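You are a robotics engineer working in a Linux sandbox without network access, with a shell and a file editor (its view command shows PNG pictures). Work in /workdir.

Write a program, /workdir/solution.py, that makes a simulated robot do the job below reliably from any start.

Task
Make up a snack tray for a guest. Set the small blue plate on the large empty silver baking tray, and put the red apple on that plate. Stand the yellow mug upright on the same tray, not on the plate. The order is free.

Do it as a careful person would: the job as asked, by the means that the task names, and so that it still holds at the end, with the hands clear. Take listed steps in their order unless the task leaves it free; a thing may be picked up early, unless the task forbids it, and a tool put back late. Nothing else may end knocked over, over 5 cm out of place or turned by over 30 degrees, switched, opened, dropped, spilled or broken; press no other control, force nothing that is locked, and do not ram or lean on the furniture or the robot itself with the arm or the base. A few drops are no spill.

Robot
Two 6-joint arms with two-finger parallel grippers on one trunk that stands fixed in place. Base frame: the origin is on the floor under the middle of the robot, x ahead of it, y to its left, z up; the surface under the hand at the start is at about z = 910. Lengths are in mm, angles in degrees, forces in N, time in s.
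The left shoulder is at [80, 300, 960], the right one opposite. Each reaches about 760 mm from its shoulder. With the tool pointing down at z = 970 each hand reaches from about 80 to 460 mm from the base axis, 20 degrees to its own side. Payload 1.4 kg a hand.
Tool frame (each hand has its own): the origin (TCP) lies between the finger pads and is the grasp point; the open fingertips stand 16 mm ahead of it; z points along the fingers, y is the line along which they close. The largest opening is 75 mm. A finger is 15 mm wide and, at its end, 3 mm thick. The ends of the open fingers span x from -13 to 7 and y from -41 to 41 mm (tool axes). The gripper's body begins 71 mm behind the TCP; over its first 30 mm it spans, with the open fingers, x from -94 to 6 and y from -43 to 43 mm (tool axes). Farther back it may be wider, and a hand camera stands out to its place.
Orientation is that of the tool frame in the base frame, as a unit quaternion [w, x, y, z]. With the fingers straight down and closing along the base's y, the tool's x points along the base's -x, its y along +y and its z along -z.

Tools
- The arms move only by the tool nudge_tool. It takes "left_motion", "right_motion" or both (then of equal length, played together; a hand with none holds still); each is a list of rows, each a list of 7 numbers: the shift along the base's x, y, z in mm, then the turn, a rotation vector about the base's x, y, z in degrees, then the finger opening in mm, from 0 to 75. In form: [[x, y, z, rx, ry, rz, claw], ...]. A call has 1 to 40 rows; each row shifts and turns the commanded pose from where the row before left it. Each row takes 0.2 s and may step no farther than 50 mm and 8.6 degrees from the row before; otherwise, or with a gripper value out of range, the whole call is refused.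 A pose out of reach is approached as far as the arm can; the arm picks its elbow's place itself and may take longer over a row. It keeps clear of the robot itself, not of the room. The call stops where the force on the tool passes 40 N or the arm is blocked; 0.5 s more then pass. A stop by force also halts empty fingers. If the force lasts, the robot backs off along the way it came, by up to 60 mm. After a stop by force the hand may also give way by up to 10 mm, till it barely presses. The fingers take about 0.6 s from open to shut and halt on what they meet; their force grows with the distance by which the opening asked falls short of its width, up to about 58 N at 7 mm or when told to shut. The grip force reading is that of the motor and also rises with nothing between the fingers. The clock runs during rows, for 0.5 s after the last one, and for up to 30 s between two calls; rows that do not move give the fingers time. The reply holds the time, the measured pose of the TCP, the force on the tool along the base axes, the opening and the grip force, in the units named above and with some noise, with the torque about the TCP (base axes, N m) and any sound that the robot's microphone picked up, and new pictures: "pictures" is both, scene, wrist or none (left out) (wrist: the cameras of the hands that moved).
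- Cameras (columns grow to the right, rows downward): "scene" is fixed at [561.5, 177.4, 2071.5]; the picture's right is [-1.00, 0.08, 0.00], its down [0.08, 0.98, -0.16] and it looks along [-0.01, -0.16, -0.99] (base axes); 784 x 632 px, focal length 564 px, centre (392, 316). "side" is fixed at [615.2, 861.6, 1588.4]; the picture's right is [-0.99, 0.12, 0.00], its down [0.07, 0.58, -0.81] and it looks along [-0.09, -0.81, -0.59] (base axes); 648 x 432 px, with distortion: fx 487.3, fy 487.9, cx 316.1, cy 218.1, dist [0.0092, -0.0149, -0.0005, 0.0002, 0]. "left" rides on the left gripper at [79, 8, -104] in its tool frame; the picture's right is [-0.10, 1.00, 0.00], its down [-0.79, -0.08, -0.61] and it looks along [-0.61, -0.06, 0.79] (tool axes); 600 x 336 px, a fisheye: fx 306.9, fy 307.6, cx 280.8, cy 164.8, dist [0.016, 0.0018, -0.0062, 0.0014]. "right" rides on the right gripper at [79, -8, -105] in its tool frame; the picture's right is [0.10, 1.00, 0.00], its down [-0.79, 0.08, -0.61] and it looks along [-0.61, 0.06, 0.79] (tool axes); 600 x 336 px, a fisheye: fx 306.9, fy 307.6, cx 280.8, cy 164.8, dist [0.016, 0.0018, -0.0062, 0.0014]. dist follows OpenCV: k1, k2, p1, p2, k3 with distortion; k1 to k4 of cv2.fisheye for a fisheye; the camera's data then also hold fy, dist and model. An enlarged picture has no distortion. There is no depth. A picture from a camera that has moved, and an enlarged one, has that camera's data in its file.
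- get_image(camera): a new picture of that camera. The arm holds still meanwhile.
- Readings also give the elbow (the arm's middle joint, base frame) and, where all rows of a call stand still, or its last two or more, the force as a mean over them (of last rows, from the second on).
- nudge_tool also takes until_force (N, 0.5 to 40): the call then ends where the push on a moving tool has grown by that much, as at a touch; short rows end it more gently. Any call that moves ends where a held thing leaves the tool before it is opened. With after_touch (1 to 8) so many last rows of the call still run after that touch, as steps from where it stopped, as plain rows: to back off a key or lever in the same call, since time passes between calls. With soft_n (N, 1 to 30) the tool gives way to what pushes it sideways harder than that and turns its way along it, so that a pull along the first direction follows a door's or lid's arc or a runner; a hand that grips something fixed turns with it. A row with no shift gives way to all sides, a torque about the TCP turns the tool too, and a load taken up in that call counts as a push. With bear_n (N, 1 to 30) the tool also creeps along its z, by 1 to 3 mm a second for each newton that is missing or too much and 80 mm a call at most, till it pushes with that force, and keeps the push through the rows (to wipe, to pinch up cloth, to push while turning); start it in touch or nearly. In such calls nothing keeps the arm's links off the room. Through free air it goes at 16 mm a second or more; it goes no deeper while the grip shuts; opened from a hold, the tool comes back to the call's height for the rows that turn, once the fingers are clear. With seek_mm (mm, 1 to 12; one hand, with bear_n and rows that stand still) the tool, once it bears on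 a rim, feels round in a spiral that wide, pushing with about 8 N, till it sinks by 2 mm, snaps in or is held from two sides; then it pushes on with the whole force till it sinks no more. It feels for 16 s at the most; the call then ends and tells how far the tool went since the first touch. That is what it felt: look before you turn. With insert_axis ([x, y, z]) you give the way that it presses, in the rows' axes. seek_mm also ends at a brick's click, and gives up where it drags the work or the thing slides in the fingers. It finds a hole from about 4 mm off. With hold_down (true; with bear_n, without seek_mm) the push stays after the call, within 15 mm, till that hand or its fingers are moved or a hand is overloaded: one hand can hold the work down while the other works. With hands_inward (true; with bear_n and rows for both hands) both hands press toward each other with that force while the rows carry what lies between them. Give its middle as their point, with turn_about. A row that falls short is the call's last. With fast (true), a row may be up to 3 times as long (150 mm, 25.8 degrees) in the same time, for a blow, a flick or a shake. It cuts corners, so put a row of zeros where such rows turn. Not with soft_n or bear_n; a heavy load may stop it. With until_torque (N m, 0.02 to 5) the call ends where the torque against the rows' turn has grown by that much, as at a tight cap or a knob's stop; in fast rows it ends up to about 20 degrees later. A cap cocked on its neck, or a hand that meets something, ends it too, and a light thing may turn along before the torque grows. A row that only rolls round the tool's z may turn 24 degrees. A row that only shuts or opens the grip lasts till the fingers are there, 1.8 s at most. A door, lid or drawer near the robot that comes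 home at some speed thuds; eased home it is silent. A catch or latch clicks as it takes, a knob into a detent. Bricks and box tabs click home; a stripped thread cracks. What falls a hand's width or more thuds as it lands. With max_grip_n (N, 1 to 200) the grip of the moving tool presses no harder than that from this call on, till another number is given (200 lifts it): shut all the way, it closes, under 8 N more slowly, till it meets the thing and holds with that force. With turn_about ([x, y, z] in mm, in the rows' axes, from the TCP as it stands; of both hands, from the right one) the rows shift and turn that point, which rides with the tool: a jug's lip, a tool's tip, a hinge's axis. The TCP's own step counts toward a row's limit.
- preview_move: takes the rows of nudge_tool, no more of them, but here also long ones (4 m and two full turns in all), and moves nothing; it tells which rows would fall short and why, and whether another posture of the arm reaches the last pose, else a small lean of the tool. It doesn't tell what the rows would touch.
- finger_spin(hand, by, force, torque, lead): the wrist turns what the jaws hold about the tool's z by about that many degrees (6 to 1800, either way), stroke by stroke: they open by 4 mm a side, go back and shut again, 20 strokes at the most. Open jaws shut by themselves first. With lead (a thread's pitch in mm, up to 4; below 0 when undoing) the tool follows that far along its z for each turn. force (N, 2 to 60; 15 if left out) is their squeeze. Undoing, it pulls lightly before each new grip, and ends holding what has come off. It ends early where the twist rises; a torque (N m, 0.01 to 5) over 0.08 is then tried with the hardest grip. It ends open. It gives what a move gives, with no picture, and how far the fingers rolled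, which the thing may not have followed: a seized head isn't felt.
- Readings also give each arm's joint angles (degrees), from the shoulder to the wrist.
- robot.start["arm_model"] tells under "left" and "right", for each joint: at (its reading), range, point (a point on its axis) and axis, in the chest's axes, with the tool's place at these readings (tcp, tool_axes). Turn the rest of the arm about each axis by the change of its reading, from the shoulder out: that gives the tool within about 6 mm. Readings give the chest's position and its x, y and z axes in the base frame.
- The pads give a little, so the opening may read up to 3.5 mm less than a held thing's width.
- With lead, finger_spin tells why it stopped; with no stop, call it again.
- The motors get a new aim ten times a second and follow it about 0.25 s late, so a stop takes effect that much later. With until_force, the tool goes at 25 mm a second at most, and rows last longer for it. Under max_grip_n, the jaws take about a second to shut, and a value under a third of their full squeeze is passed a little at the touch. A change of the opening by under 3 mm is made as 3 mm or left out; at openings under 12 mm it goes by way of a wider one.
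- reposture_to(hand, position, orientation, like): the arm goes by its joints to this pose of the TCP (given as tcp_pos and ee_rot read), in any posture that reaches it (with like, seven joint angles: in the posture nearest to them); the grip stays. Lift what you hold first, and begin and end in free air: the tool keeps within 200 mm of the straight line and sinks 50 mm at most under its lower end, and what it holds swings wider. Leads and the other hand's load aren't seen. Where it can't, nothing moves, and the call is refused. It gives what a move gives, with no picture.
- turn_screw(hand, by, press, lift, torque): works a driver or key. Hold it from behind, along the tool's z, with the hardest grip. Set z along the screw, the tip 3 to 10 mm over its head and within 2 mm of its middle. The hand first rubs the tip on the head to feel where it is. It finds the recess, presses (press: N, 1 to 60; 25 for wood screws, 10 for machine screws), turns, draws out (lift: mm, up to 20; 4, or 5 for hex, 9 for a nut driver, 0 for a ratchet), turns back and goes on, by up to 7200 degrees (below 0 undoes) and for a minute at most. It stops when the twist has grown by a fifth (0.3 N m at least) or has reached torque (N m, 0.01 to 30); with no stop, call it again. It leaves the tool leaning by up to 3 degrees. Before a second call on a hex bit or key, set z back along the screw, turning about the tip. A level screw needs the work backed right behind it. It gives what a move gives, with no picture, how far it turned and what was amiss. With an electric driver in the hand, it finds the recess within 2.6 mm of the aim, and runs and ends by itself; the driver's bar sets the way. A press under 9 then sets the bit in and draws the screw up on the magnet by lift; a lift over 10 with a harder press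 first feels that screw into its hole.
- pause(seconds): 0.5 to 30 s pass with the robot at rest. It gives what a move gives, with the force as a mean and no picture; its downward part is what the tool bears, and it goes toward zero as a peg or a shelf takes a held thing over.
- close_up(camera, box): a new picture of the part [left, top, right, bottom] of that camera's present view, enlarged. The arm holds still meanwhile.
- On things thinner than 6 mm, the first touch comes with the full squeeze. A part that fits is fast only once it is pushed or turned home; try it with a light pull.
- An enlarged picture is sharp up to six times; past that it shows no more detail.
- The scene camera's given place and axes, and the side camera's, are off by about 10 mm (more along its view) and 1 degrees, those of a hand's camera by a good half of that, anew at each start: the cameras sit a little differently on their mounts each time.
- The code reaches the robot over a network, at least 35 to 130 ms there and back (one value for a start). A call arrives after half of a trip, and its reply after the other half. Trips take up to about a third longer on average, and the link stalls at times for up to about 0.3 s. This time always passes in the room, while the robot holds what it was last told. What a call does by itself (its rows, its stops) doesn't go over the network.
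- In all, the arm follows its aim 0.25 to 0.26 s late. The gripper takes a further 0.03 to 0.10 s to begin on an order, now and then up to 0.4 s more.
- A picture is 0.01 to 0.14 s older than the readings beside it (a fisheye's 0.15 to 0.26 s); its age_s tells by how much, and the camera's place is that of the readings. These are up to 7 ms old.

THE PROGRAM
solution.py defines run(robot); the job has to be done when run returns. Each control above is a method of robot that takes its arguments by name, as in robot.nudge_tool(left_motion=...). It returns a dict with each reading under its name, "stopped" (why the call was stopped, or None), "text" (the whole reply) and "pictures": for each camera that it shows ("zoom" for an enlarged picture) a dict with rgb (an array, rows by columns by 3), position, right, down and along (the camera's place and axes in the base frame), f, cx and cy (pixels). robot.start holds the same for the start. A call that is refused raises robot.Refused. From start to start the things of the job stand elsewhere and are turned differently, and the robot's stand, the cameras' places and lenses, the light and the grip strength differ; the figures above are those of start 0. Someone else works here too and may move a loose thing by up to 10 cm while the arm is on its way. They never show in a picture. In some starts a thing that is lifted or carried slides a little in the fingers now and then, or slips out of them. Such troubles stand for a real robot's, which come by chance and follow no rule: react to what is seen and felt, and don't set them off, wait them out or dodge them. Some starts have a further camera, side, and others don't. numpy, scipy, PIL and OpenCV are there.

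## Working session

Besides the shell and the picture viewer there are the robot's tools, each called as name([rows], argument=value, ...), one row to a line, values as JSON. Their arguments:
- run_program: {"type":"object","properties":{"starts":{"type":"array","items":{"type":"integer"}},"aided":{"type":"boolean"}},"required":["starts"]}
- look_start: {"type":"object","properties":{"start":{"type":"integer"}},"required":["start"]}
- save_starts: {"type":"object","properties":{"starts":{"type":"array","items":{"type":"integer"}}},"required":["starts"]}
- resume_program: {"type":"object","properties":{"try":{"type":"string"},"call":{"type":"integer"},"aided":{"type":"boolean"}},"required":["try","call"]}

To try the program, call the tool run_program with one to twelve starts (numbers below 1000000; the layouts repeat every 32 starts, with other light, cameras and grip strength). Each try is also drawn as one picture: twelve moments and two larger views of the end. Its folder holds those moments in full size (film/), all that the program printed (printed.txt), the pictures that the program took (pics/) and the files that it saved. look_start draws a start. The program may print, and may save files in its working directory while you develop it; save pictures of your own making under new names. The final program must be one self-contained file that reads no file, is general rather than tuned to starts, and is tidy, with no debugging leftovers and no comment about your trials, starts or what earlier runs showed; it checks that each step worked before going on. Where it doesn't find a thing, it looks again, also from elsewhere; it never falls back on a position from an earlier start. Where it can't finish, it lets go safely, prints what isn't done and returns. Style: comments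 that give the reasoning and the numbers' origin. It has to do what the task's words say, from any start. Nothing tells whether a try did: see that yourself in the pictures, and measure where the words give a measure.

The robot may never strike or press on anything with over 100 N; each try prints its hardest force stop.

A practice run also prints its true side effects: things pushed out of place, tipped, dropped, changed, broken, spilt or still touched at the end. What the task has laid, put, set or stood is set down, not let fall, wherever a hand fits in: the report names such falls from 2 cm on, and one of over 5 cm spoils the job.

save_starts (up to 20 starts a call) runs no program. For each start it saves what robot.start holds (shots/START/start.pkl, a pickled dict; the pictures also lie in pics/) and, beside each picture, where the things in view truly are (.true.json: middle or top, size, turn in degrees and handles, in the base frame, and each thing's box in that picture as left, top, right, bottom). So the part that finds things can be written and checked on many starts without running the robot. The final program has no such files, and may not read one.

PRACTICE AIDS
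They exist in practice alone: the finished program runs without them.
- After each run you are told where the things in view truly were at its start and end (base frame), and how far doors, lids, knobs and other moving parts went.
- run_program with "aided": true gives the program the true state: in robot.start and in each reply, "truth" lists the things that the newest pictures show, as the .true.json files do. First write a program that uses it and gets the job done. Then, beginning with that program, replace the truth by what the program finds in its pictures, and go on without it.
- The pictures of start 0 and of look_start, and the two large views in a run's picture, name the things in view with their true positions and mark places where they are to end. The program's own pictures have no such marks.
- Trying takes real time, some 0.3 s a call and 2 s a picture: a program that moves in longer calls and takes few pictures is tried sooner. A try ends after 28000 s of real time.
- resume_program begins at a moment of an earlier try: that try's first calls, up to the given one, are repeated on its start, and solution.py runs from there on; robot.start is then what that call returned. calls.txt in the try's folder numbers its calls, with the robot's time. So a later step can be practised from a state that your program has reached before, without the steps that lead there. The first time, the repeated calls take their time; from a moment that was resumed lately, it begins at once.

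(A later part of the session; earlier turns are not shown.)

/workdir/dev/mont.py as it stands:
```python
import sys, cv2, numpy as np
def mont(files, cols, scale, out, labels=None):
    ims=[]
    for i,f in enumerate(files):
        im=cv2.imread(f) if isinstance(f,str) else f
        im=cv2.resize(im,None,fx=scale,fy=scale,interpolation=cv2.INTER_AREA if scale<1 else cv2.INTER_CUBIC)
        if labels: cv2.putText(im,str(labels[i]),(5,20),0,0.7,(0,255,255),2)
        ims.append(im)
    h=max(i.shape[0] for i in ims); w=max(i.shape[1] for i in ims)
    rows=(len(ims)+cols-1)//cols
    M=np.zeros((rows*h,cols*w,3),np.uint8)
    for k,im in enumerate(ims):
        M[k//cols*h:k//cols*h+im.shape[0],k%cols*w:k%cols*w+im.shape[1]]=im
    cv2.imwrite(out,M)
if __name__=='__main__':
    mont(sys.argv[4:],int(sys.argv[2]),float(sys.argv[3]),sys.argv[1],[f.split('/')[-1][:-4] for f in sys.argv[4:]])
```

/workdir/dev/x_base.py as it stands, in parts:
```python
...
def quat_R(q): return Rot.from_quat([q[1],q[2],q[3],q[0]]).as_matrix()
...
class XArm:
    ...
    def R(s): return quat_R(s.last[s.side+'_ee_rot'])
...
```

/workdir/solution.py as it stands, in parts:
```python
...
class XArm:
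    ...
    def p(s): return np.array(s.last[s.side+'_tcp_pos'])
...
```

View /workdir/view/a.png

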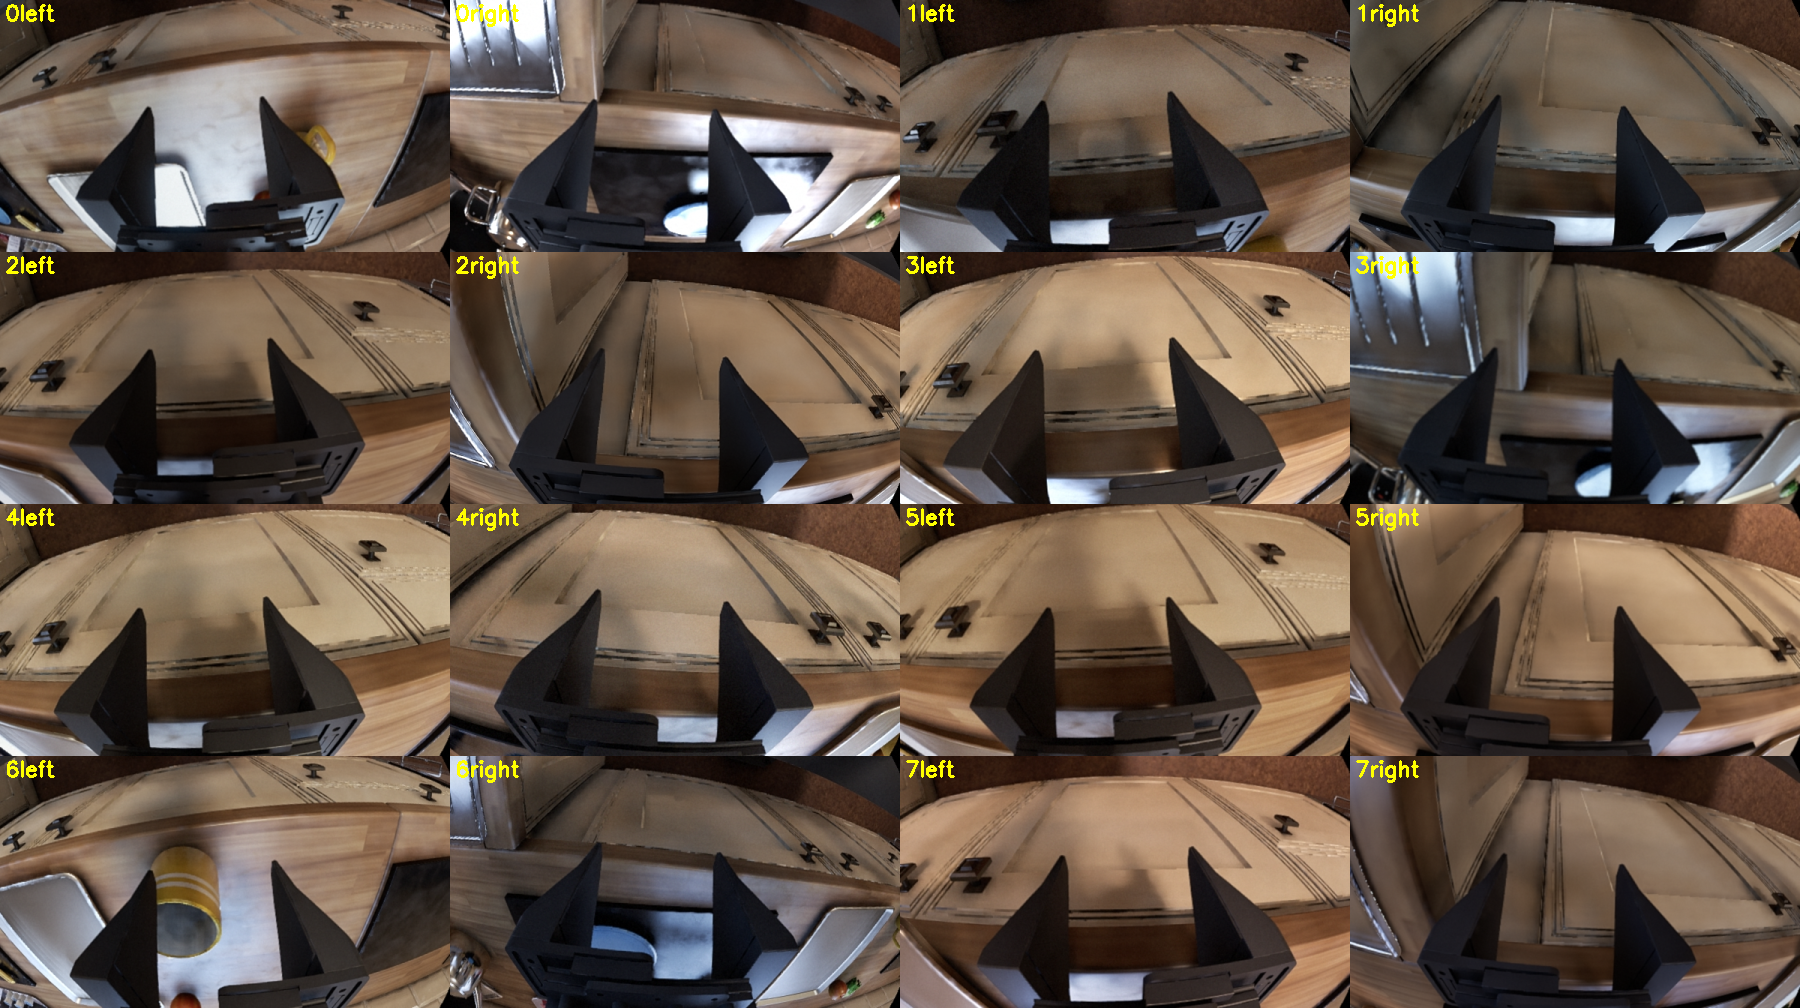

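```bash
cd /workdir; cat > dev/p1_geom.py <<'E'
import cv2
import numpy as np
from scipy import ndimage, optimize
from scipy.spatial.transform import Rotation

UP = np.array([0.0, 0.0, 1.0])


def unit(v):
    return v / np.linalg.norm(v, axis=-1, keepdims=True)


def turn(vector_deg):
    """Rotation matrix of a rotation vector in degrees."""
    return Rotation.from_rotvec(vector_deg, degrees=True).as_matrix()


def turn_between(a, b):
    """Rotation vector (degrees, base axes) that takes orientation a to b."""
    return Rotation.from_matrix(b @ a.T).as_rotvec(degrees=True)


def heading(degrees):
    """Level unit vector(s) at this angle from the base's x."""
    a = np.radians(degrees)
    return np.stack([np.cos(a), np.sin(a), np.zeros_like(a)], axis=-1)


def bearing(v):
    return np.degrees(np.arctan2(v[1], v[0]))


def wrap(degrees):
    return (degrees + 180.0) % 360.0 - 180.0


def tool_axes(yaw, tilt, roll):
    """Tool orientation: fingers tilted from straight down toward `yaw`, then rolled about themselves."""
    down = np.diag([-1.0, 1.0, -1.0])
    return turn([0, 0, yaw]) @ turn([0, -tilt, 0]) @ down @ turn([0, 0, roll])


class View:
    """A picture with its camera model; points are in the base frame."""

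    def __init__(self, picture):
        self.rgb = np.ascontiguousarray(picture["rgb"])
        self.height, self.width = self.rgb.shape[:2]
        self.position = np.array(picture["position"], float)
        self.axes = np.column_stack([picture[k] for k in ("right", "down", "along")]).astype(float)
        self.f = np.array([picture["f"], picture.get("fy", picture["f"])], float)
        self.centre = np.array([picture["cx"], picture["cy"]], float)
        self.model = picture.get("model")
        self.dist = np.array(picture.get("dist", np.zeros(5)), float)

    def _fisheye(self, angle):
        a2 = angle * angle
        k = self.dist
        return angle * (1 + a2 * (k[0] + a2 * (k[1] + a2 * (k[2] + a2 * k[3]))))

    def _radial(self, r2):
        return 1 + r2 * (self.dist[0] + r2 * self.dist[1])

    def project(self, points):
        c = (np.asarray(points, float) - self.position) @ self.axes
        if self.model == "fisheye":
            r = np.maximum(np.hypot(c[..., 0], c[..., 1]), 1e-9)
            xy = c[..., :2] * (self._fisheye(np.arctan2(r, c[..., 2])) / r)[..., None]
        else:
            xy = c[..., :2] / np.maximum(c[..., 2:], 1e-6)
            xy = xy * self._radial(np.minimum((xy * xy).sum(-1), 2.0))[..., None]
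        return xy * self.f + self.centre

    def rays(self, pixels):
        xy = (np.asarray(pixels, float) - self.centre) / self.f
        r = np.maximum(np.linalg.norm(xy, axis=-1), 1e-9)
        if self.model == "fisheye":
            angle = r.copy()
            for _ in range(4):
                angle = angle + r - self._fisheye(angle)
            c = np.concatenate([xy * (np.sin(angle) / r)[..., None], np.cos(angle)[..., None]], -1)
        else:
            xy = xy / self._radial(r * r)[..., None]
            c = unit(np.concatenate([xy, np.ones_like(r)[..., None]], -1))
        return c @ self.axes.T

    def on_level(self, pixels, z):
        """Where the rays through these pixels meet the level plane at height z."""
        d = self.rays(pixels)
        return self.position + d * ((z - self.position[2]) / np.minimum(d[..., 2:], -1e-3))

    def inside(self, pixels, margin=2):
        u, v = pixels[..., 0], pixels[..., 1]
        return (u >= margin) & (v >= margin) & (u < self.width - margin) & (v < self.height - margin)


def sample(image, pixels):
    """Bilinear values of an image at pixel positions of any shape."""
    return ndimage.map_coordinates(image, [pixels[..., 1], pixels[..., 0]], order=1, mode="nearest")
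E
cat > dev/tips.py <<'E'
import pickle, os, sys
sys.path.insert(0,'dev')
from p1_geom import *
from x_base import quat_R
from mont import mont
out={}; crops=[]
for h in ['left','right']:
  for sg in (-1,1):
    L=[]
    for s in sorted(int(x) for x in os.listdir('shots')):
        if not os.path.exists(f'shots/{s}/start.pkl'): continue
        d=pickle.load(open(f'shots/{s}/start.pkl','rb'))
        if d[h+'_tcp_pos'][2]>900: continue
        v=View(d['pictures'][h]); R=quat_R(d[h+'_ee_rot']); t=np.array(d[h+'_tcp_pos'])
        u=v.project(t+R@[0,sg*39,16]).astype(int)
        g=cv2.GaussianBlur(v.rgb[...,0].astype(np.float32),(0,0),0.7)
        c=g[u[1]-25:u[1]+45,u[0]-30:u[0]+30]
        bg=np.median(c[:12]); fg=np.percentile(c[-10:],15)
        if bg<fg*2.2: continue
        m=c<(bg+fg)/2
        lab,n=ndimage.label(m); k=np.bincount(lab[-5:][lab[-5:]>0]).argmax(); m=lab==k
        ys,xs=np.nonzero(m); y=ys.min()
        if y<2: continue
        x=xs[ys<=y+2].mean()
        px=np.array([x+u[0]-30,y+u[1]-25-0.5])
        r=R.T@v.rays(px); o=R.T@(v.position-t)
        L.append([*px,*(o+r*(16-o[2])/r[2]),*o])
        if len(L)<5: crops.append(v.rgb[u[1]-25:u[1]+45,u[0]-30:u[0]+30,::-1].copy())
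    L=np.array(L); print(h,sg,len(L),L.mean(0),L.std(0))
    out[h,sg]=L
mont(crops,8,4,'view/a.png')
E
python3 dev/tips.py
```

```text
left -1 28 [ 194.5  137.3    6.9  -40.7   16.    79.     7.6 -104. ] [9.9 6.9 4.1 4.8 0.  1.3 0.9 0.8]
left 1 26 [ 361.9  123.6    6.5   38.    16.    78.9    7.6 -103.9] [9.  7.  4.1 4.4 0.  1.3 1.  0.8]
right -1 17 [ 194.3  123.7    5.5  -41.1   16.    79.2   -7.7 -105.7] [5.8 7.5 4.  2.8 0.  0.3 0.4 0.2]
right 1 25 [ 364.   138.5    5.1   39.9   16.    79.2   -7.7 -105.7] [7.7 7.2 3.9 4.2 0.  0.3 0.4 0.2]
```

View /workdir/view/a.png

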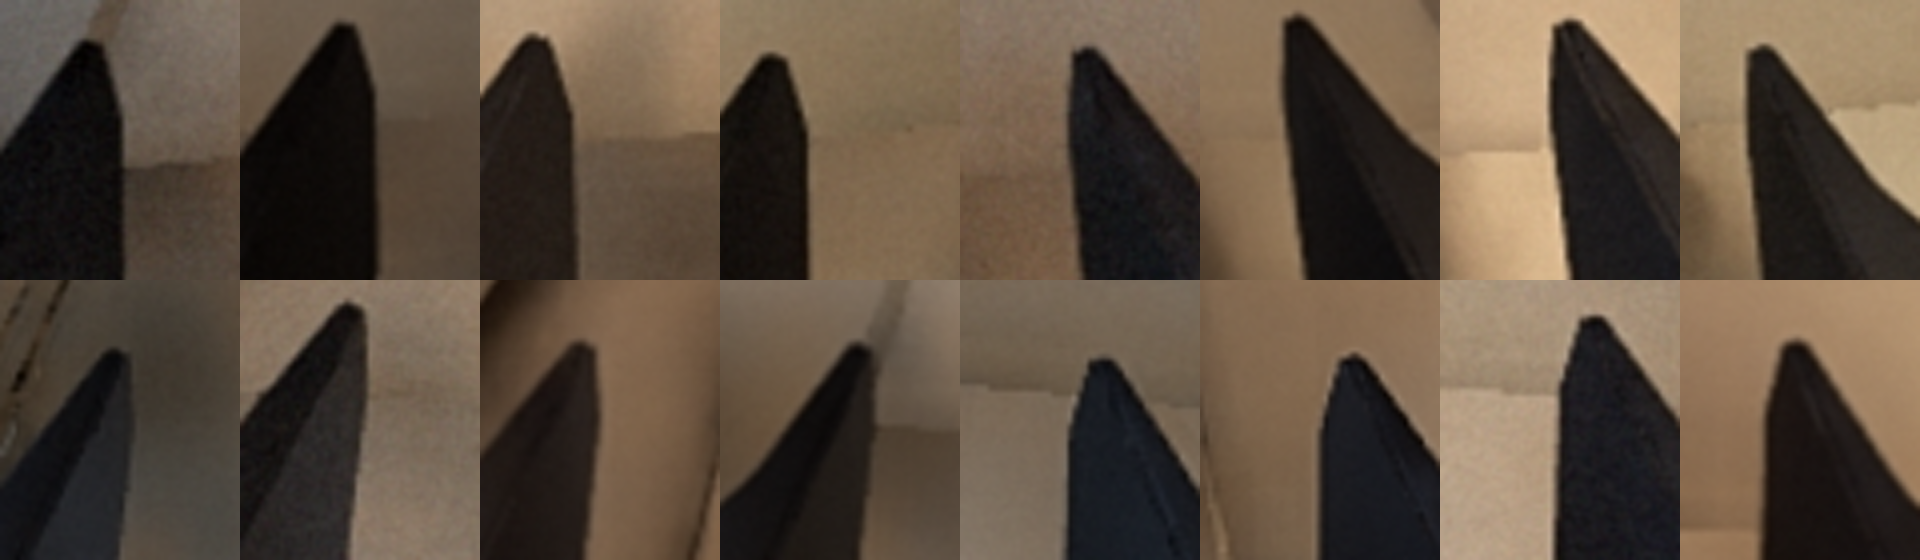

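```bash
cd /workdir; cat > dev/tips2.py <<'E'
import pickle, os, sys
sys.path.insert(0,'dev')
from p1_geom import *
from x_base import quat_R
inn=[];outr=[];SH=[]
for h in ['left','right']:
    for s in sorted(int(x) for x in os.listdir('shots')):
        if not os.path.exists(f'shots/{s}/start.pkl'): continue
        d=pickle.load(open(f'shots/{s}/start.pkl','rb'))
        if d[h+'_tcp_pos'][2]>900: continue
        v=View(d['pictures'][h]); R=quat_R(d[h+'_ee_rot']); t=np.array(d[h+'_tcp_pos'])
        v.position=R.T@(v.position-t); v.axes=R.T@v.axes
        g=cv2.GaussianBlur(v.rgb[...,0].astype(np.float32),(0,0),0.7)
        tips=[];ed=[]
        for sg in (-1,1):
            u=v.project([6,sg*39,16]).astype(int)
            c=g[u[1]-25:u[1]+85,u[0]-90:u[0]+90]
            bg=np.median(c[:12,60:120]); fg=np.percentile(c[60:70,60:120],15)
            if bg<fg*2.2: break
            c=cv2.resize(c,None,fx=4,fy=4,interpolation=cv2.INTER_CUBIC)
            m=c<(bg+fg)/2
            lab,n=ndimage.label(m); z=lab[260:280,240:480]; k=np.bincount(z[z>0]).argmax(); m=lab==k
            ys,xs=np.nonzero(m); y=ys.min()
            if y<8: break
            f=lambda x,y: np.stack([(x+.5)/4-.5+u[0]-90,(y+.5)/4-.5+u[1]-25],-1)
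            tips.append(f(xs[ys<=y+6].mean(),y-.5))
            Y=np.arange(y+8,min(y+300,440),8)
            lo=f(np.array([xs[ys==a].min() for a in Y]),Y); hi=f(np.array([xs[ys==a].max() for a in Y]),Y)
            ed.append((hi,lo) if sg<0 else (lo,hi))
        if len(tips)<2: continue
        T=np.array([[6,-39.5,16],[6,39.5,16]])
        r=optimize.least_squares(lambda x:(v.project(T-x)-tips).ravel(),np.zeros(3))
        if np.abs(r.fun).max()>2: continue
        SH.append([*r.x,*(r.x@v.axes)])
        v.position=v.position+r.x
        for sg,(i,o) in zip((-1,1),ed):
            ri=v.rays(i); P=v.position+ri*((sg*37.5-v.position[1])/ri[:,1:2]); inn+=list(P*[1,sg,1])
            ro=v.rays(o); P=v.position+ro*((6-v.position[0])/ro[:,0:1]); outr+=list(P*[1,sg,1])
SH=np.array(SH); print(len(SH),SH.mean(0),SH.std(0),np.abs(SH).max(0))
inn=np.array(inn);outr=np.array(outr)
for z in range(18,-50,-4):
    m=abs(outr[:,2]-z)<2
    if m.any(): print('outer z',z,np.percentile(outr[m,1],[25,50,75]))
for x in range(4,-50,-4):
    m=abs(inn[:,0]-x)<2
    if m.any(): print('inner x',x,np.percentile(inn[m,2],[25,50,75]))
E
python3 dev/tips2.py
```

```text
35 [-0.9  1.1  0.6  1.1  0.3  1. ] [5.9 3.8 7.9 3.8 4.  9. ] [12.6 13.5 20.6 12.7  7.2 21.5]
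outer z 14 [40.8 41.  41.2]
outer z 10 [41.3 41.6 41.8]
outer z 6 [42.  42.3 42.6]
outer z 2 [42.8 43.  43.3]
outer z -2 [43.5 43.8 44.1]
outer z -6 [44.1 44.5 44.8]
outer z -10 [44.9 45.2 45.6]
outer z -14 [46.1 46.6 47.1]
outer z -18 [47.7 48.2 48.8]
outer z -22 [49.3 49.8 50.4]
outer z -26 [50.9 51.4 52. ]
outer z -30 [52.5 53.1 53.8]
outer z -34 [54.2 54.9 56. ]
outer z -38 [55.6 59.5 64.9]
outer z -42 [72.3 78.9 80.3]
inner x 4 [14.6 14.8 15. ]
inner x 0 [14.6 14.9 15.3]
inner x -4 [13.8 14.6 15.3]
inner x -8 [ 9.8 11.2 12.5]
inner x -12 [5.1 6.6 8. ]
inner x -16 [0.5 2.1 3.5]
inner x -20 [-3.6 -2.1 -0.7]
inner x -24 [-6.4 -5.  -4.5]
inner x -28 [18.1 42.8 45.2]
inner x -32 [42.7 44.1 44.7]
inner x -36 [43.9 44.9 46. ]
inner x -40 [37.7 39.3 42.7]
inner x -44 [44.8 52.6 52.6]
inner x -48 [25.2 33.9 55. ]
```

```bash
cd /workdir
cat > dev/p2_arm.py <<'E'


class Trouble(Exception):
    """A step did not work; the job goes on with a fresh look."""


class Linkage:
    """Closed-form kinematics of one arm, with the lengths taken from robot.start["arm_model"].

    Angles: swing about the upright, shoulder, elbow, wrist pitch, wrist yaw (0 in the arm's plane), roll.
    """

    def __init__(self, model, chest):
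        swing, shoulder, _, elbow, pitch, yaw, _ = np.array(model["point"]) + chest
        axes = np.array(model["tool_axes"])
        tcp = np.array(model["tcp"]) + chest
        self.foot = np.array([swing[0], swing[1], shoulder[2]])
        self.shoulder_out = np.linalg.norm((shoulder - swing)[:2])
        self.upper = np.linalg.norm(elbow - shoulder)
        self.fore = np.linalg.norm(pitch - elbow)
        # The wrist's middle is where the yaw axis passes the pitch joint most closely.
        yaw_axis = unit(np.array(model["axis"][5]))
        wrist = yaw + yaw_axis * ((pitch - yaw) @ yaw_axis)
        self.drop = np.linalg.norm(wrist - pitch)
        self.tcp_from_wrist = axes @ (tcp - wrist) * [1, 0, 1]
        bend = np.degrees(np.arccos(unit(elbow - shoulder) @ unit(pitch - elbow)))
        self.straight = model["at"][3] - bend
        ranges = np.array(model["range"], float)[[0, 1, 3, 4, 5, 6]]
        ranges[0] = [-140, 140]
        ranges[2, 0] = self.straight + 12     # a nearly stretched elbow follows badly
        ranges[4] -= 90
        self.low, self.high = ranges.T

    def solve(self, p, R):
        """Joint angles of tool poses (any number), and the least room in degrees to a joint's end."""
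        wrist = p - R @ self.tcp_from_wrist - self.foot
        swing = np.arctan2(wrist[..., 1], wrist[..., 0])
        out = heading(np.degrees(swing))
        left = np.cross(UP, out)
        x, z = R[..., 0], R[..., 2]
        yaw = np.arcsin(np.clip((z * left).sum(-1), -1, 1))
        pitch = np.arctan2((z * out).sum(-1), z[..., 2]) % (2 * np.pi)
        r = np.hypot(wrist[..., 0], wrist[..., 1]) - self.drop * np.sin(pitch) - self.shoulder_out
        h = wrist[..., 2] - self.drop * np.cos(pitch)
        d = np.hypot(r, h)
        a, b = self.upper, self.fore
        shoulder = np.arctan2(r, h) - np.arccos(np.clip((a * a + d * d - b * b) / (2 * a * d), -1, 1))
        bend = np.arccos(np.clip((d * d - a * a - b * b) / (2 * a * b), -1, 1))
        elbow = bend + np.radians(self.straight)
        x0 = np.cross(left, np.sin(pitch)[..., None] * out + np.cos(pitch)[..., None] * UP)
        roll = np.arctan2((x * np.cross(z, x0)).sum(-1), (x * x0).sum(-1))
        q = np.degrees(np.stack(np.broadcast_arrays(swing, shoulder, elbow, pitch - shoulder - elbow, yaw, roll), -1))
        room = np.minimum(q - self.low, self.high - q).min(-1)
        return q, room - np.maximum(d - a - b, 0)

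    def pose(self, q):
        """Tool pose of one set of joint angles."""
        swing, shoulder, elbow, pitch, yaw, roll = q
        out = heading(swing)

        def link(degrees):
            return np.sin(np.radians(degrees)) * out + np.cos(np.radians(degrees)) * UP

        total = shoulder + elbow + pitch
        wrist = (self.foot + self.shoulder_out * out + self.upper * link(shoulder)
                 + self.fore * link(shoulder + elbow - self.straight) + self.drop * link(total))
        R = tool_axes(swing, 180 - total, 0) @ turn([-yaw, 0, 0]) @ turn([0, 0, roll])
        return wrist + R @ self.tcp_from_wrist, R
E
cat > dev/t_kin.py <<'E'
exec(open('dev/p1_geom.py').read()+open('dev/p2_arm.py').read())
import pickle,sys; sys.path.insert(0,'dev')
from x_base import quat_R
for s in (0,3,24):
  d=pickle.load(open(f'shots/{s}/start.pkl','rb'))
  for h in ('left','right'):
    k=Linkage(d['arm_model'][h],np.array(d['chest position']))
    q,m=k.solve(np.array(d[h+'_tcp_pos']),quat_R(d[h+'_ee_rot']))
    print(k.foot,k.tcp_from_wrist,round(k.straight,1),round(k.drop,1),q,m.round(1),d[h+'_joint angles'],k.pose(q)[0]-d[h+'_tcp_pos'])
L=pickle.load(open('runs/003_start0/log.pkl','rb'))
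for l in L[3:]:
    R=quat_R(l['right_ee_rot']); q,m=k.solve(np.array(l['right_tcp_pos']),R); p,R2=k.pose(q)
    print(q,l['right_joint angles'],p-l['right_tcp_pos'],turn_between(R,R2))
E
python3 dev/t_kin.py
```

```text
[ 60.1 300.  959.9] [ 44.   -0.  166.3] 13.8 74.1 [-0.2  4.9 87.6 87.4  0.3  0.3] 0.6 [0.2, 4.9, 0.0, 87.6, 87.4, 90.4, -0.2] [-0.  0. -0.]
[  60.1 -300.   959.9] [ 44.    0.  166.3] 13.8 74.1 [-36.2   1.5  90.9  87.7   0.3 -35.9] 0.3 [-36.2, 1.5, 0.0, 90.9, 87.7, 89.8, -35.9] [ 0. -0. -0.]
[ 60.  299.9 960. ] [ 44.    0.  166.4] 13.8 73.9 [ 15.5   7.3 119.1  53.5  -0.5  16. ] 34.5 [-15.4, 7.4, 0.0, 119.0, 53.6, 89.6, -16.0] [0. 0. 0.]
[  60.  -300.1  960. ] [ 44.    0.  166.3] 13.8 74.1 [-28.7   7.8  96.5  76.5  -0.2 -28.3] 11.5 [-28.7, 7.7, 0.0, 96.6, 76.5, 90.2, -28.3] [ 0.  0. -0.]
[ 59.9 300.  959.9] [ 44.    0.  166.3] 13.8 74.0 [36.2  1.4 90.7 87.7  0.3 35.8] 0.3 [-36.2, 1.4, 0.0, 90.8, 87.7, 90.3, -35.9] [0. 0. 0.]
[  59.9 -300.   959.9] [ 44.   -0.  166.3] 13.8 74.0 [ -0.3   7.9 118.3  53.5  -0.3  -0.3] 34.5 [-0.3, 7.9, 0.0, 118.3, 53.4, 90.3, -0.3] [0. 0. 0.]
[-8.3 15.  79.3 66.3  2.8 -8.2] [-8.4, 15.1, 0.0, 79.3, 66.3, 87.1, -8.2] [ 0.  0. -0.] [ 0. -0. -0.]
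[-20.   -6.4 130.1  13.5  14.3  75.2] [-20.1, -6.3, 0.0, 130.1, 13.6, 75.7, 75.1] [0. 0. 0.] [-0.  0.  0.]
[-23.4  -6.6 151.  -28.5  21.5  78.5] [-23.4, -6.6, 0.0, 151.0, -28.5, 68.6, 78.6] [-0.  0. -0.] [0. 0. 0.]
[-26.9  14.3 162.8 -86.7  28.8  89.9] [-26.9, 14.5, 0.0, 162.9, -87.0, 61.3, 90.0] [-0.  0.  0.] [-0.  0.  0.]
```

```bash
cd /workdir; cat > dev/p3_motion.py <<'E'


def eased(count):
    """Fractions of a move, one a row, that start and end gently."""
    t = np.arange(1, count + 1) / count
    return t if count < 4 else 0.4 * t + 0.6 * (1 - np.cos(np.pi * t)) / 2


def rows_needed(a, b, step):
    """Rows for a move between two poses; the eased middle is 1.35 times the mean pace."""
    return max(1, int(np.ceil(1.35 * max(np.linalg.norm(b[0] - a[0]) / step,
                                         np.linalg.norm(turn_between(a[1], b[1])) / min(8.0, step / 4 + 2)))))


def line(a, b, step=40.0):
    """Poses along the straight way from pose a to pose b."""
    rv = turn_between(a[1], b[1])
    return [(a[0] + t * (b[0] - a[0]), turn(t * rv) @ a[1]) for t in eased(rows_needed(a, b, step))]


class Arm:
    """One arm: its readings, its commanded pose and its moves."""

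    def __init__(self, robot, side):
        self.robot, self.side = robot, side
        self.linkage = Linkage(robot.start["arm_model"][side], np.array(robot.start["chest position"]))
        self._read(robot.start)
        self.aim = (self.p, self.R)
        self.opening = 75.0

    def _read(self, reply):
        self.reply = reply
        w, x, y, z = reply[self.side + "_ee_rot"]
        self.p = np.array(reply[self.side + "_tcp_pos"], float)
        self.R = Rotation.from_quat([x, y, z, w]).as_matrix()
        self.width = reply[self.side + "_gripper_width"]
        self.force = np.array(reply[self.side + "_contact_force"], float)

    def follow(self, poses, opening=None, wait=0, **options):
        """Play poses as rows; returns why the arm stopped early, or None."""
        if opening is not None:
            self.opening = float(opening)
        rows, last = [], self.aim
        for pose in poses:
            step = np.concatenate([pose[0] - last[0], turn_between(last[1], pose[1])])
            parts = int(max(np.linalg.norm(step[:3]) / 49.0, np.linalg.norm(step[3:]) / 8.5)) + 1
            rows += [[*(step / parts).tolist(), self.opening]] * parts
            last = pose
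        rows += [[0.0] * 6 + [self.opening]] * max(wait, 0 if rows else 1)
        for first in range(0, len(rows), 40):
            self._read(self.robot.nudge_tool(**{self.side + "_motion": rows[first:first + 40]}, **options))
            why = self.reply["stopped"] or ("out of reach" if "out of reach" in self.reply["text"] else None)
            if why:
                self.aim = (self.p, self.R)
                return why
        self.aim = last
        return None

    def by_joints(self, a, b, step=40.0):
        """Poses from a to b with all joints turning evenly, so that every one is within reach."""
        qa, qb = self.linkage.solve(*a)[0], self.linkage.solve(*b)[0]
        coarse = [self.linkage.pose(qa + t * (qb - qa)) for t in np.linspace(0, 1, 5)]
        count = int(np.ceil(sum(rows_needed(u, v, step / 8) for u, v in zip(coarse, coarse[1:])) / 6))
        return [self.linkage.pose(qa + t * (qb - qa)) for t in eased(count)]
E
cat > dev/x_log.py <<'E'


import pickle
np.set_printoptions(precision=1, suppress=True, linewidth=170)
LOG=[]
def truth(d,name):
    for x in d['truth']:
        if x['name']==name: return x
def shot(arm,tag,camera=None):
    r=arm.robot.get_image(camera=camera or arm.side)
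    LOG.append(dict(tag=tag,side=arm.side,p=arm.p,R=arm.R,aim=arm.aim,width=arm.width,pictures=r['pictures'],truth=r.get('truth'),q=arm.reply[arm.side+'_joint angles']))
    return r
def show(arm,tag=''):
    print(tag,arm.side[0],'t',arm.reply['time_s'],'aim',arm.aim[0],'err',arm.p-arm.aim[0],turn_between(arm.aim[1],arm.R),'F',arm.force,'w',arm.width,arm.reply[arm.side+'_finger_force'],arm.reply['stopped'])
def save(): pickle.dump(LOG,open('log.pkl','wb'))
def park(a):
    sg=1 if a.side=='left' else -1
    if a.p[2]<1000: a.follow(line(a.aim,(np.array([*a.p[:2],1010]),a.R)))
    a.follow(a.by_joints(a.aim,a.linkage.pose([sg*30,-35,112,70,0,0])),wait=1); show(a,'park')
E
cat dev/p1_geom.py dev/p2_arm.py dev/p3_motion.py dev/x_log.py - > solution.py <<'E'
def run(robot):
    arms={s:Arm(robot,s) for s in ('left','right')}
    for a in arms.values(): park(a)
    r=shot(a,'scene','scene'); T=r
    shot(a,'side','side')
    v=View(r['pictures']['scene'])
    tray=np.array(truth(T,'baking tray')['centre'])
    for y in (-150,100,350):
        px=v.project(np.array([[380,y-170,910],[380,y+170,910],[850,y-170,910],[850,y+170,910]]))
        lo=np.maximum(px.min(0),0).astype(int); hi=np.minimum(px.max(0),[783,631]).astype(int)
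        z=robot.close_up(camera='scene',box=[int(lo[0]),int(lo[1]),int(hi[0]),int(hi[1])])
        LOG.append(dict(tag='ortho',pictures=z['pictures']))
    rng=np.random.default_rng(0)
    for side,a in arms.items():
        n=0
        while n<14:
            if side=='left': p=rng.uniform([400,-20,1050],[660,420,1090])
            else: p=rng.uniform([400,-150,1020],[600,150,1080])
            yaw=bearing(p-a.linkage.foot)+rng.uniform(-30,30)
            R=tool_axes(yaw,rng.uniform(5,50),rng.uniform(-50,50) if side=='left' else rng.uniform(-100,100))
            if a.linkage.solve(p,R)[1]<5: continue
            path=a.by_joints(a.aim,(p,R))
            if min(x[0][2] for x in path)<(1035 if side=='left' else 1000): continue
            a.follow(path,wait=2); show(a,'v'); shot(a,'v'); n+=1
        a.follow(a.by_joints(a.aim,a.linkage.pose([(1 if side=='left' else -1)*30,-35,112,70,0,0])),wait=1)
    save()
    print('.\n'*300)
E
```

```text
(no output)
```

run_program(starts=[2,4,8], aided=true)

```text
start 2: the program ran to its end; ended at 131 s after 67 calls; force stops 0; side effects: none; picture: runs/004_start2/film.png
truly, at the start (base frame, mm): small plate middle [571.0, -424.0, 934.0], turned -117.0 degrees; baking tray middle [580.0, 20.0, 919.0], turned -180.0 degrees; eating apple middle [713.0, 282.0, 940.0], turned 2.0 degrees; mug middle [458.0, 321.0, 956.0], turned -90.0 degrees; granite worktop saver middle [580.0, -400.0, 917.0], turned -178.0 degrees; crockery cupboard left door middle [394.0, 262.0, 498.0], turned to 0.0 degrees (shut 0.0, open 100.0); sink cupboard left door middle [132.0, -612.0, 498.0], turned to 0.0 degrees (shut 0.0, open 84.0)
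truly, at the end (base frame, mm): small plate middle [571.0, -424.0, 934.0], turned -117.0 degrees; baking tray middle [580.0, 20.0, 919.0], turned -180.0 degrees; eating apple middle [713.0, 282.0, 940.0], turned 2.0 degrees; mug middle [458.0, 321.0, 956.0], turned -90.0 degrees; granite worktop saver middle [580.0, -400.0, 917.0], turned -178.0 degrees
truly, parts that move: crockery cupboard left door turns from 0 (shut) to 100 (open) degrees: 0 at the start, 0 to 0 on the way, 0 at the end; sink cupboard left door turns from 0 (shut) to 84 (open) degrees: 0 at the start, 0 to 0 on the way, 0 at the end
-0.4  2.3] w 74.9 0.0 None
v l t 53.8 aim [ 424.1  234.7 1057.9] err [ 0.1 -3.5 -3.1] [-0.2  0.7  0. ] F [ 0.8 -2.   0.5] w 74.9 0.0 None
v l t 56.7 aim [ 447.6  403.7 1082. ] err [ 0.4 -1.1 -4. ] [ 0.3  0.9 -0.3] F [4.1 0.1 3. ] w 74.9 0.1 None
v l t 59.5 aim [ 584.2  327.2 1082. ] err [-0.8  2.2  1.8] [ 0.5 -0.3 -0. ] F [-7.2 -0.9 -4.2] w 74.9 0.0 None
v r t 70.3 aim [ 484.7   25.9 1027.4] err [-0.3 -4.1  3.5] [-0.  -0.6 -0.1] F [-4.6 -2.6 -1.9] w 74.9 0.0 None
v r t 75.5 aim [ 438.1  108.9 1053.9] err [ 1.1  0.3 -7.6] [-0.3  1.1 -0. ] F [4.3 5.  2.1] w 74.9 0.1 None
v r t 78.2 aim [ 427.3  -56.2 1063. ] err [ 0.4  0.4 -3.3] [-0.5  0.2  0.5] F [-1.7 -0.7 -3.1] w 74.9 0.0 None
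v r t 81.0 aim [ 504.   -22.  1022.4] err [ 0.2  0.1 -6.5] [-0.7  0.9  0.3] F [3.4 1.5 0.1] w 74.9 0.0 None
v r t 85.4 aim [ 419.  -148.5 1039.4] err [ 0.1 -0.3 -5.4] [-0.7  0.1  0.8] F [-0.8  0.5 -2.8] w 74.9 0.1 None
v r t 88.9 aim [ 434.6   25.9 1077.5] err [ 1.6 -1.8 -6.3] [-0.6  0.7 -0.5] F [3.7 1.4 0.6] w 74.9 0.0 None
v r t 91.3 aim [ 445.8   58.6 1061.7] err [-1.4 -3.3  0.9] [-0.3  0.2  0.2] F [-1.7 -3.  -2.2] w 74.9 0.1 None
v r t 96.8 aim [ 587.3  -33.7 1029.9] err [-1.9 -0.2  4.4] [-0.  -0.2  0.1] F [-6.  -1.5 -1.7] w 74.9 0.1 None
v r t 102.4 aim [ 472.2   23.1 1051.7] err [ 0.2 -1.7  2.8] [ 0.  -0.7  0.4] F [-3.6 -4.2 -2.4] w 74.9 0.0 None
v r t 105.4 aim [ 509.1   33.7 1056.6] err [-2.   0.7  4.9] [-0.2 -0.8  0.5] F [-2.2 -0.4 -1. ] w 74.9 0.0 None
v r t 111.9 aim [ 485.6  102.9 1024.9] err [ 2.6 -2.7 -7.3] [-0.5  0.6 -0.5] F [4.1 3.8 1.6] w 74.9 0.2 None
v r t 117.3 aim [ 402.4   -5.1 1031. ] err [ 0.4  0.7 -4.1] [-0.6 -0.1  0.3] F [2.4 1.9 0.4] w 74.9 0.1 None
v r t 121.9 aim [ 428.6 -145.9 1046. ] err [-0.2  2.4 -7.3] [0.3 0.8 0.5] F [ 0.4  0.  -2. ] w 74.9 0.0 None
v r t 124.9 aim [ 573.7  -55.2 1050.5] err [-1.7 -2.1  3.6] [ 0.7 -0.  -0. ] F [-1.  -2.3 -0.2] w 74.9 0.1 None
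.
.
.
.
.
.
.
.
.
.
.
.
.
.
.
.
.
.
.
.
.
.
.
.
.
.
.
.
.
.
.
.
.
.
.
.
.
.
.
.
.
.
.
.
.
.
.
.
.
.
.
.
.
.
.
.
.
.
.
.
.
.
.
.
.
.
.
.
.
.
.
.
.
.
.
.
.
.
.
.
.
.
.
.
.
.
.
.
.
.
.
.
.
.
.
.
.
.
.
.
.
.
.
.
.
.
.
.
.
.
.
.
.
.
.
.
.
.
.
.
.
.
.
.
.
.
.
.
.
.
.
.
.
.
.
.
.
.
.
.
.
.
.
.
.
.
.
.
.
.
.
.
.
.
.
.
.
.
.
.
.
.
.
.
.
.
.
.
.
.
.
.
.
.
.
.
.
.
.
.
.
.
.
.
.
.
.
.
.
.
.
.
.
.
.
.
.
.
.
.
.
.
.
.
.
.
.
.
.
.
.
.
.
.
.
.
.
.
.
.
.
.
.
.
.
.
.
.
.
.
.
.
.
.
.
.
.
.
.
.
.
.
.
.
.
.
.
.
.
.
.
.
.
.
.
.
.
.
.
.
.
.
.
.
.
.
.
.
.
.
.
.
.
.
.
.
.
.
.
.
.
.
.
.
.
.
.
.
.
.
.
.
.
.
.
.
.
.
.
.

start 4: the program ran to its end; ended at 129 s after 67 calls; force stops 0; side effects: none; picture: runs/004_start4/film.png
truly, at the start (base frame, mm): small plate middle [580.0, -427.0, 934.0], turned -141.0 degrees; baking tray middle [565.0, 60.0, 919.0], turned -1.0 degrees; eating apple middle [668.0, 354.0, 940.0], turned 100.0 degrees; mug middle [554.0, 283.0, 956.0], turned 85.0 degrees; granite worktop saver middle [580.0, -400.0, 917.0], turned -178.0 degrees; wrapped biscuit middle [663.0, -268.0, 937.0], turned -160.0 degrees; wrapped biscuit middle [665.0, -265.0, 928.0], turned -120.0 degrees; crockery cupboard left door middle [394.0, 262.0, 498.0], turned to 0.0 degrees (shut 0.0, open 100.0); crockery cupboard right door middle [394.0, -254.0, 498.0], turned to 0.0 degrees (shut 0.0, open 88.0)
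truly, at the end (base frame, mm): small plate middle [580.0, -427.0, 934.0], turned -141.0 degrees; baking tray middle [565.0, 60.0, 919.0], turned -1.0 degrees; eating apple middle [668.0, 354.0, 940.0], turned 100.0 degrees; mug middle [554.0, 283.0, 956.0], turned 85.0 degrees; granite worktop saver middle [580.0, -400.0, 917.0], turned -178.0 degrees
truly, parts that move: crockery cupboard left door turns from 0 (shut) to 100 (open) degrees: 0 at the start, 0 to 0 on the way, 0 at the end; crockery cupboard right door turns from 0 (shut) to 88 (open) degrees: 0 at the start, 0 to 0 on the way, 0 at the end
 3.7 -4. ] w 75.2 0.1 None
v l t 52.9 aim [ 424.1  234.7 1057.9] err [-0.6 -3.4 -3.9] [-0.   0.8 -0.1] F [ 2.6 -1.3  0.9] w 75.2 0.1 None
v l t 55.8 aim [ 447.6  403.7 1082. ] err [-0.1 -1.9 -3.9] [ 0.3  1.  -0.1] F [2.8 0.9 2.6] w 75.2 0.1 None
v l t 58.5 aim [ 584.2  327.2 1082. ] err [-3.5  1.7  3.3] [ 0.4 -0.6  0.2] F [-4.  -0.4 -1.7] w 75.2 0.0 None
v r t 69.2 aim [ 484.7   25.9 1027.4] err [-0.4 -4.1  6. ] [ 0.  -0.9  0.1] F [-5.5 -3.1 -1.6] w 75.2 0.3 None
v r t 74.3 aim [ 438.1  108.9 1053.9] err [ 1.2 -0.3 -7. ] [-0.5  1.  -0.1] F [3.1 4.8 1.8] w 75.2 0.2 None
v r t 77.1 aim [ 427.3  -56.2 1063. ] err [1.  1.7 0.7] [-0.4 -0.7  0.4] F [-0.5  0.5 -0.5] w 75.2 0.1 None
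v r t 79.8 aim [ 504.   -22.  1022.4] err [ 1.1  0.6 -6.5] [-0.7  0.7  0.2] F [4.6 3.2 1.5] w 75.2 0.2 None
v r t 84.1 aim [ 419.  -148.5 1039.4] err [ 1.2 -0.7 -5. ] [-0.5  0.4  0.5] F [-1.8  0.5 -2.7] w 75.2 0.1 None
v r t 87.6 aim [ 434.6   25.9 1077.5] err [ 3.  -1.7 -5.8] [-0.6  0.8 -0.5] F [3.9 2.4 1.6] w 75.2 0.1 None
v r t 89.9 aim [ 445.8   58.6 1061.7] err [-1.1 -2.6  3. ] [-0.  -0.1  0.4] F [-2.4 -2.9 -0.9] w 75.2 0.1 None
v r t 95.5 aim [ 587.3  -33.7 1029.9] err [-2.1 -0.6  4.7] [-0.1 -0.1 -0.4] F [-5.4 -1.3 -1.1] w 75.2 0.1 None
v r t 101.0 aim [ 472.2   23.1 1051.7] err [ 1.6 -1.4  3.9] [ 0.1 -0.2  0.5] F [-5.1 -4.3 -3.7] w 75.2 0.1 None
v r t 103.9 aim [ 509.1   33.7 1056.6] err [-1.2  0.8  2.9] [-0.2 -0.5  0.3] F [-6.7 -4.  -4.8] w 75.2 0.0 None
v r t 110.4 aim [ 485.6  102.9 1024.9] err [ 2.7 -1.4 -5.2] [-0.6  0.4 -0.4] F [ 1.2  0.5 -0.1] w 75.2 0.0 None
v r t 115.7 aim [ 402.4   -5.1 1031. ] err [ 1.5 -0.3 -5.3] [-0.6  0.   0.3] F [3.9 2.7 1.2] w 75.2 0.0 None
v r t 120.1 aim [ 428.6 -145.9 1046. ] err [ 0.5  1.8 -5.4] [0.1 0.6 0.2] F [ 0.5  0.2 -2.1] w 75.2 0.1 None
v r t 123.0 aim [ 573.7  -55.2 1050.5] err [ 0.2 -1.6  5.1] [ 0.9  0.  -0.2] F [-5.4 -3.7 -4. ] w 75.2 0.1 None
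.
.
.
.
.
.
.
.
.
.
.
.
.
.
.
.
.
.
.
.
.
.
.
.
.
.
.
.
.
.
.
.
.
.
.
.
.
.
.
.
.
.
.
.
.
.
.
.
.
.
.
.
.
.
.
.
.
.
.
.
.
.
.
.
.
.
.
.
.
.
.
.
.
.
.
.
.
.
.
.
.
.
.
.
.
.
.
.
.
.
.
.
.
.
.
.
.
.
.
.
.
.
.
.
.
.
.
.
.
.
.
.
.
.
.
.
.
.
.
.
.
.
.
.
.
.
.
.
.
.
.
.
.
.
.
.
.
.
.
.
.
.
.
.
.
.
.
.
.
.
.
.
.
.
.
.
.
.
.
.
.
.
.
.
.
.
.
.
.
.
.
.
.
.
.
.
.
.
.
.
.
.
.
.
.
.
.
.
.
.
.
.
.
.
.
.
.
.
.
.
.
.
.
.
.
.
.
.
.
.
.
.
.
.
.
.
.
.
.
.
.
.
.
.
.
.
.
.
.
.
.
.
.
.
.
.
.
.
.
.
.
.
.
.
.
.
.
.
.
.
.
.
.
.
.
.
.
.
.
.
.
.
.
.
.
.
.
.
.
.
.
.
.
.
.
.
.
.
.
.
.
.
.
.
.
.
.
.
.
.
.
.
.
.
.
.
.
.
.
.

start 8: the program ran to its end; ended at 125 s after 65 calls; force stops 0; side effects: none; picture: runs/004_start8/film.png
truly, at the start (base frame, mm): small plate middle [499.0, -373.0, 934.0], turned -134.0 degrees; baking tray middle [574.0, 77.0, 919.0], turned 165.0 degrees; eating apple middle [679.0, 328.0, 940.0], turned -127.0 degrees; mug middle [485.0, 386.0, 956.0], turned -80.0 degrees; granite worktop saver middle [530.0, -350.0, 917.0], turned -178.0 degrees; teapot lid middle [578.0, -745.0, 1037.0], turned -180.0 degrees; lettuce heart middle [728.0, 420.0, 933.0], turned -180.0 degrees
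truly, at the end (base frame, mm): small plate middle [499.0, -373.0, 934.0], turned -134.0 degrees; baking tray middle [574.0, 77.0, 919.0], turned 165.0 degrees; eating apple middle [679.0, 328.0, 940.0], turned -127.0 degrees; mug middle [485.0, 386.0, 956.0], turned -80.0 degrees; granite worktop saver middle [530.0, -350.0, 917.0], turned -178.0 degrees; wrapped biscuit middle [613.0, -218.0, 937.0], turned -160.0 degrees
4.2 -4.2] w 75.0 0.1 None
v l t 49.1 aim [ 424.1  234.7 1057.9] err [ 0.3 -3.7 -3.9] [-0.1  0.5  0. ] F [ 3.1 -2.4  2. ] w 75.0 0.0 None
v l t 52.0 aim [ 447.6  403.7 1082. ] err [ 0.1 -1.  -3.9] [ 0.4  0.9 -0.2] F [1.8 0.1 1.9] w 75.0 0.0 None
v l t 54.7 aim [ 584.2  327.2 1082. ] err [-0.6  2.5  2.5] [ 0.5 -0.3  0.3] F [-6.   0.  -4.3] w 75.0 0.0 None
v r t 65.4 aim [ 484.7   25.9 1027.4] err [ 1.5 -2.4  5. ] [-0.3 -0.7 -0.2] F [-1.3 -0.4  0.7] w 75.0 0.0 None
v r t 70.5 aim [ 438.1  108.9 1053.9] err [ 1.9  0.6 -6.9] [-0.3  1.  -0. ] F [4.6 4.4 2.3] w 75.0 0.1 None
v r t 73.2 aim [ 427.3  -56.2 1063. ] err [ 0.1  1.2 -0.8] [-0.3 -0.1  0.2] F [-2.3 -0.8 -2.6] w 75.0 0.1 None
v r t 75.9 aim [ 504.   -22.  1022.4] err [ 1.4 -0.  -4.8] [-0.7  0.4  0.1] F [4.  2.4 2.8] w 75.0 0.0 None
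v r t 80.2 aim [ 419.  -148.5 1039.4] err [ 1.2  0.6 -6.9] [-0.8  0.9  0.3] F [-0.5  0.5 -3.1] w 75.0 0.1 None
v r t 83.7 aim [ 434.6   25.9 1077.5] err [ 3.1 -1.1 -5.1] [-0.4  0.5 -0.6] F [3.8 3.  2.5] w 75.0 0.1 None
v r t 86.0 aim [ 445.8   58.6 1061.7] err [ 0.6 -2.2  4.6] [ 0.1 -0.5  0.1] F [-1.3 -2.2 -0.4] w 75.0 0.0 None
v r t 91.4 aim [ 587.3  -33.7 1029.9] err [-2.2 -0.1  3.9] [ 0.3 -0.1 -0.1] F [-4.5 -1.3 -1.4] w 75.0 0.0 None
v r t 96.9 aim [ 472.2   23.1 1051.7] err [ 1.9 -0.8  0.7] [ 0.1 -0.2  0.3] F [3.5 1.8 0.8] w 75.0 0.2 None
v r t 99.8 aim [ 509.1   33.7 1056.6] err [ 0.3  2.  -1.4] [-0.3 -0.   0.3] F [-1.3 -0.3  0.4] w 75.0 0.1 None
v r t 106.3 aim [ 485.6  102.9 1024.9] err [ 2.5 -2.  -7.9] [-0.5  0.5 -0.6] F [ 2.9  2.4 -0.2] w 75.0 0.0 None
v r t 111.6 aim [ 402.4   -5.1 1031. ] err [ 1.6  0.4 -4.9] [-0.8  0.1  0.1] F [3.7 2.5 2. ] w 75.0 0.0 None
v r t 115.9 aim [ 428.6 -145.9 1046. ] err [ 0.5  2.4 -6.2] [-0.   0.6  0.2] F [-0.1  1.2 -1.6] w 75.0 0.0 None
v r t 118.8 aim [ 573.7  -55.2 1050.5] err [-0.7 -1.7  3.7] [ 0.7 -0.6 -0.1] F [-5.8 -3.5 -3.3] w 75.0 0.1 None
.
.
.
.
.
.
.
.
.
.
.
.
.
.
.
.
.
.
.
.
.
.
.
.
.
.
.
.
.
.
.
.
.
.
.
.
.
.
.
.
.
.
.
.
.
.
.
.
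.
.
.
.
.
.
.
.
.
.
.
.
.
.
.
.
.
.
.
.
.
.
.
.
.
.
.
.
.
.
.
.
.
.
.
.
.
.
.
.
.
.
.
.
.
.
.
.
.
.
.
.
.
.
.
.
.
.
.
.
.
.
.
.
.
.
.
.
.
.
.
.
.
.
.
.
.
.
.
.
.
.
.
.
.
.
.
.
.
.
.
.
.
.
.
.
.
.
.
.
.
.
.
.
.
.
.
.
.
.
.
.
.
.
.
.
.
.
.
.
.
.
.
.
.
.
.
.
.
.
.
.
.
.
.
.
.
.
.
.
.
.
.
.
.
.
.
.
.
.
.
.
.
.
.
.
.
.
.
.
.
.
.
.
.
.
.
.
.
.
.
.
.
.
.
.
.
.
.
.
.
.
.
.
.
.
.
.
.
.
.
.
.
.
.
.
.
.
.
.
.
.
.
.
.
.
.
.
.
.
.
.
.
.
.
.
.
.
.
.
.
.
.
.
.
.
.
.
.
.
.
.
.
.
.
.
.
.
.
.
.
.
.
.
.
.
.
.
.
.
.
.
```

```bash
cd /workdir
python3 - <<'E'
import pickle,sys; sys.path.insert(0,'dev')
from mont import mont
L=pickle.load(open('runs/004_start4/log.pkl','rb'))
ims=[list(l['pictures'].values())[0]['rgb'][...,::-1].copy() for l in L]
import cv2
ims=[cv2.resize(i,None,fx=336/i.shape[0],fy=336/i.shape[0]) for i in ims]
mont([ims[i] for i in [0,2,3,4,5,6,7,8,9,10,11,12,19,20,21,22]],4,0.75,'view/a.png')
E
```

```text
(no output)
```

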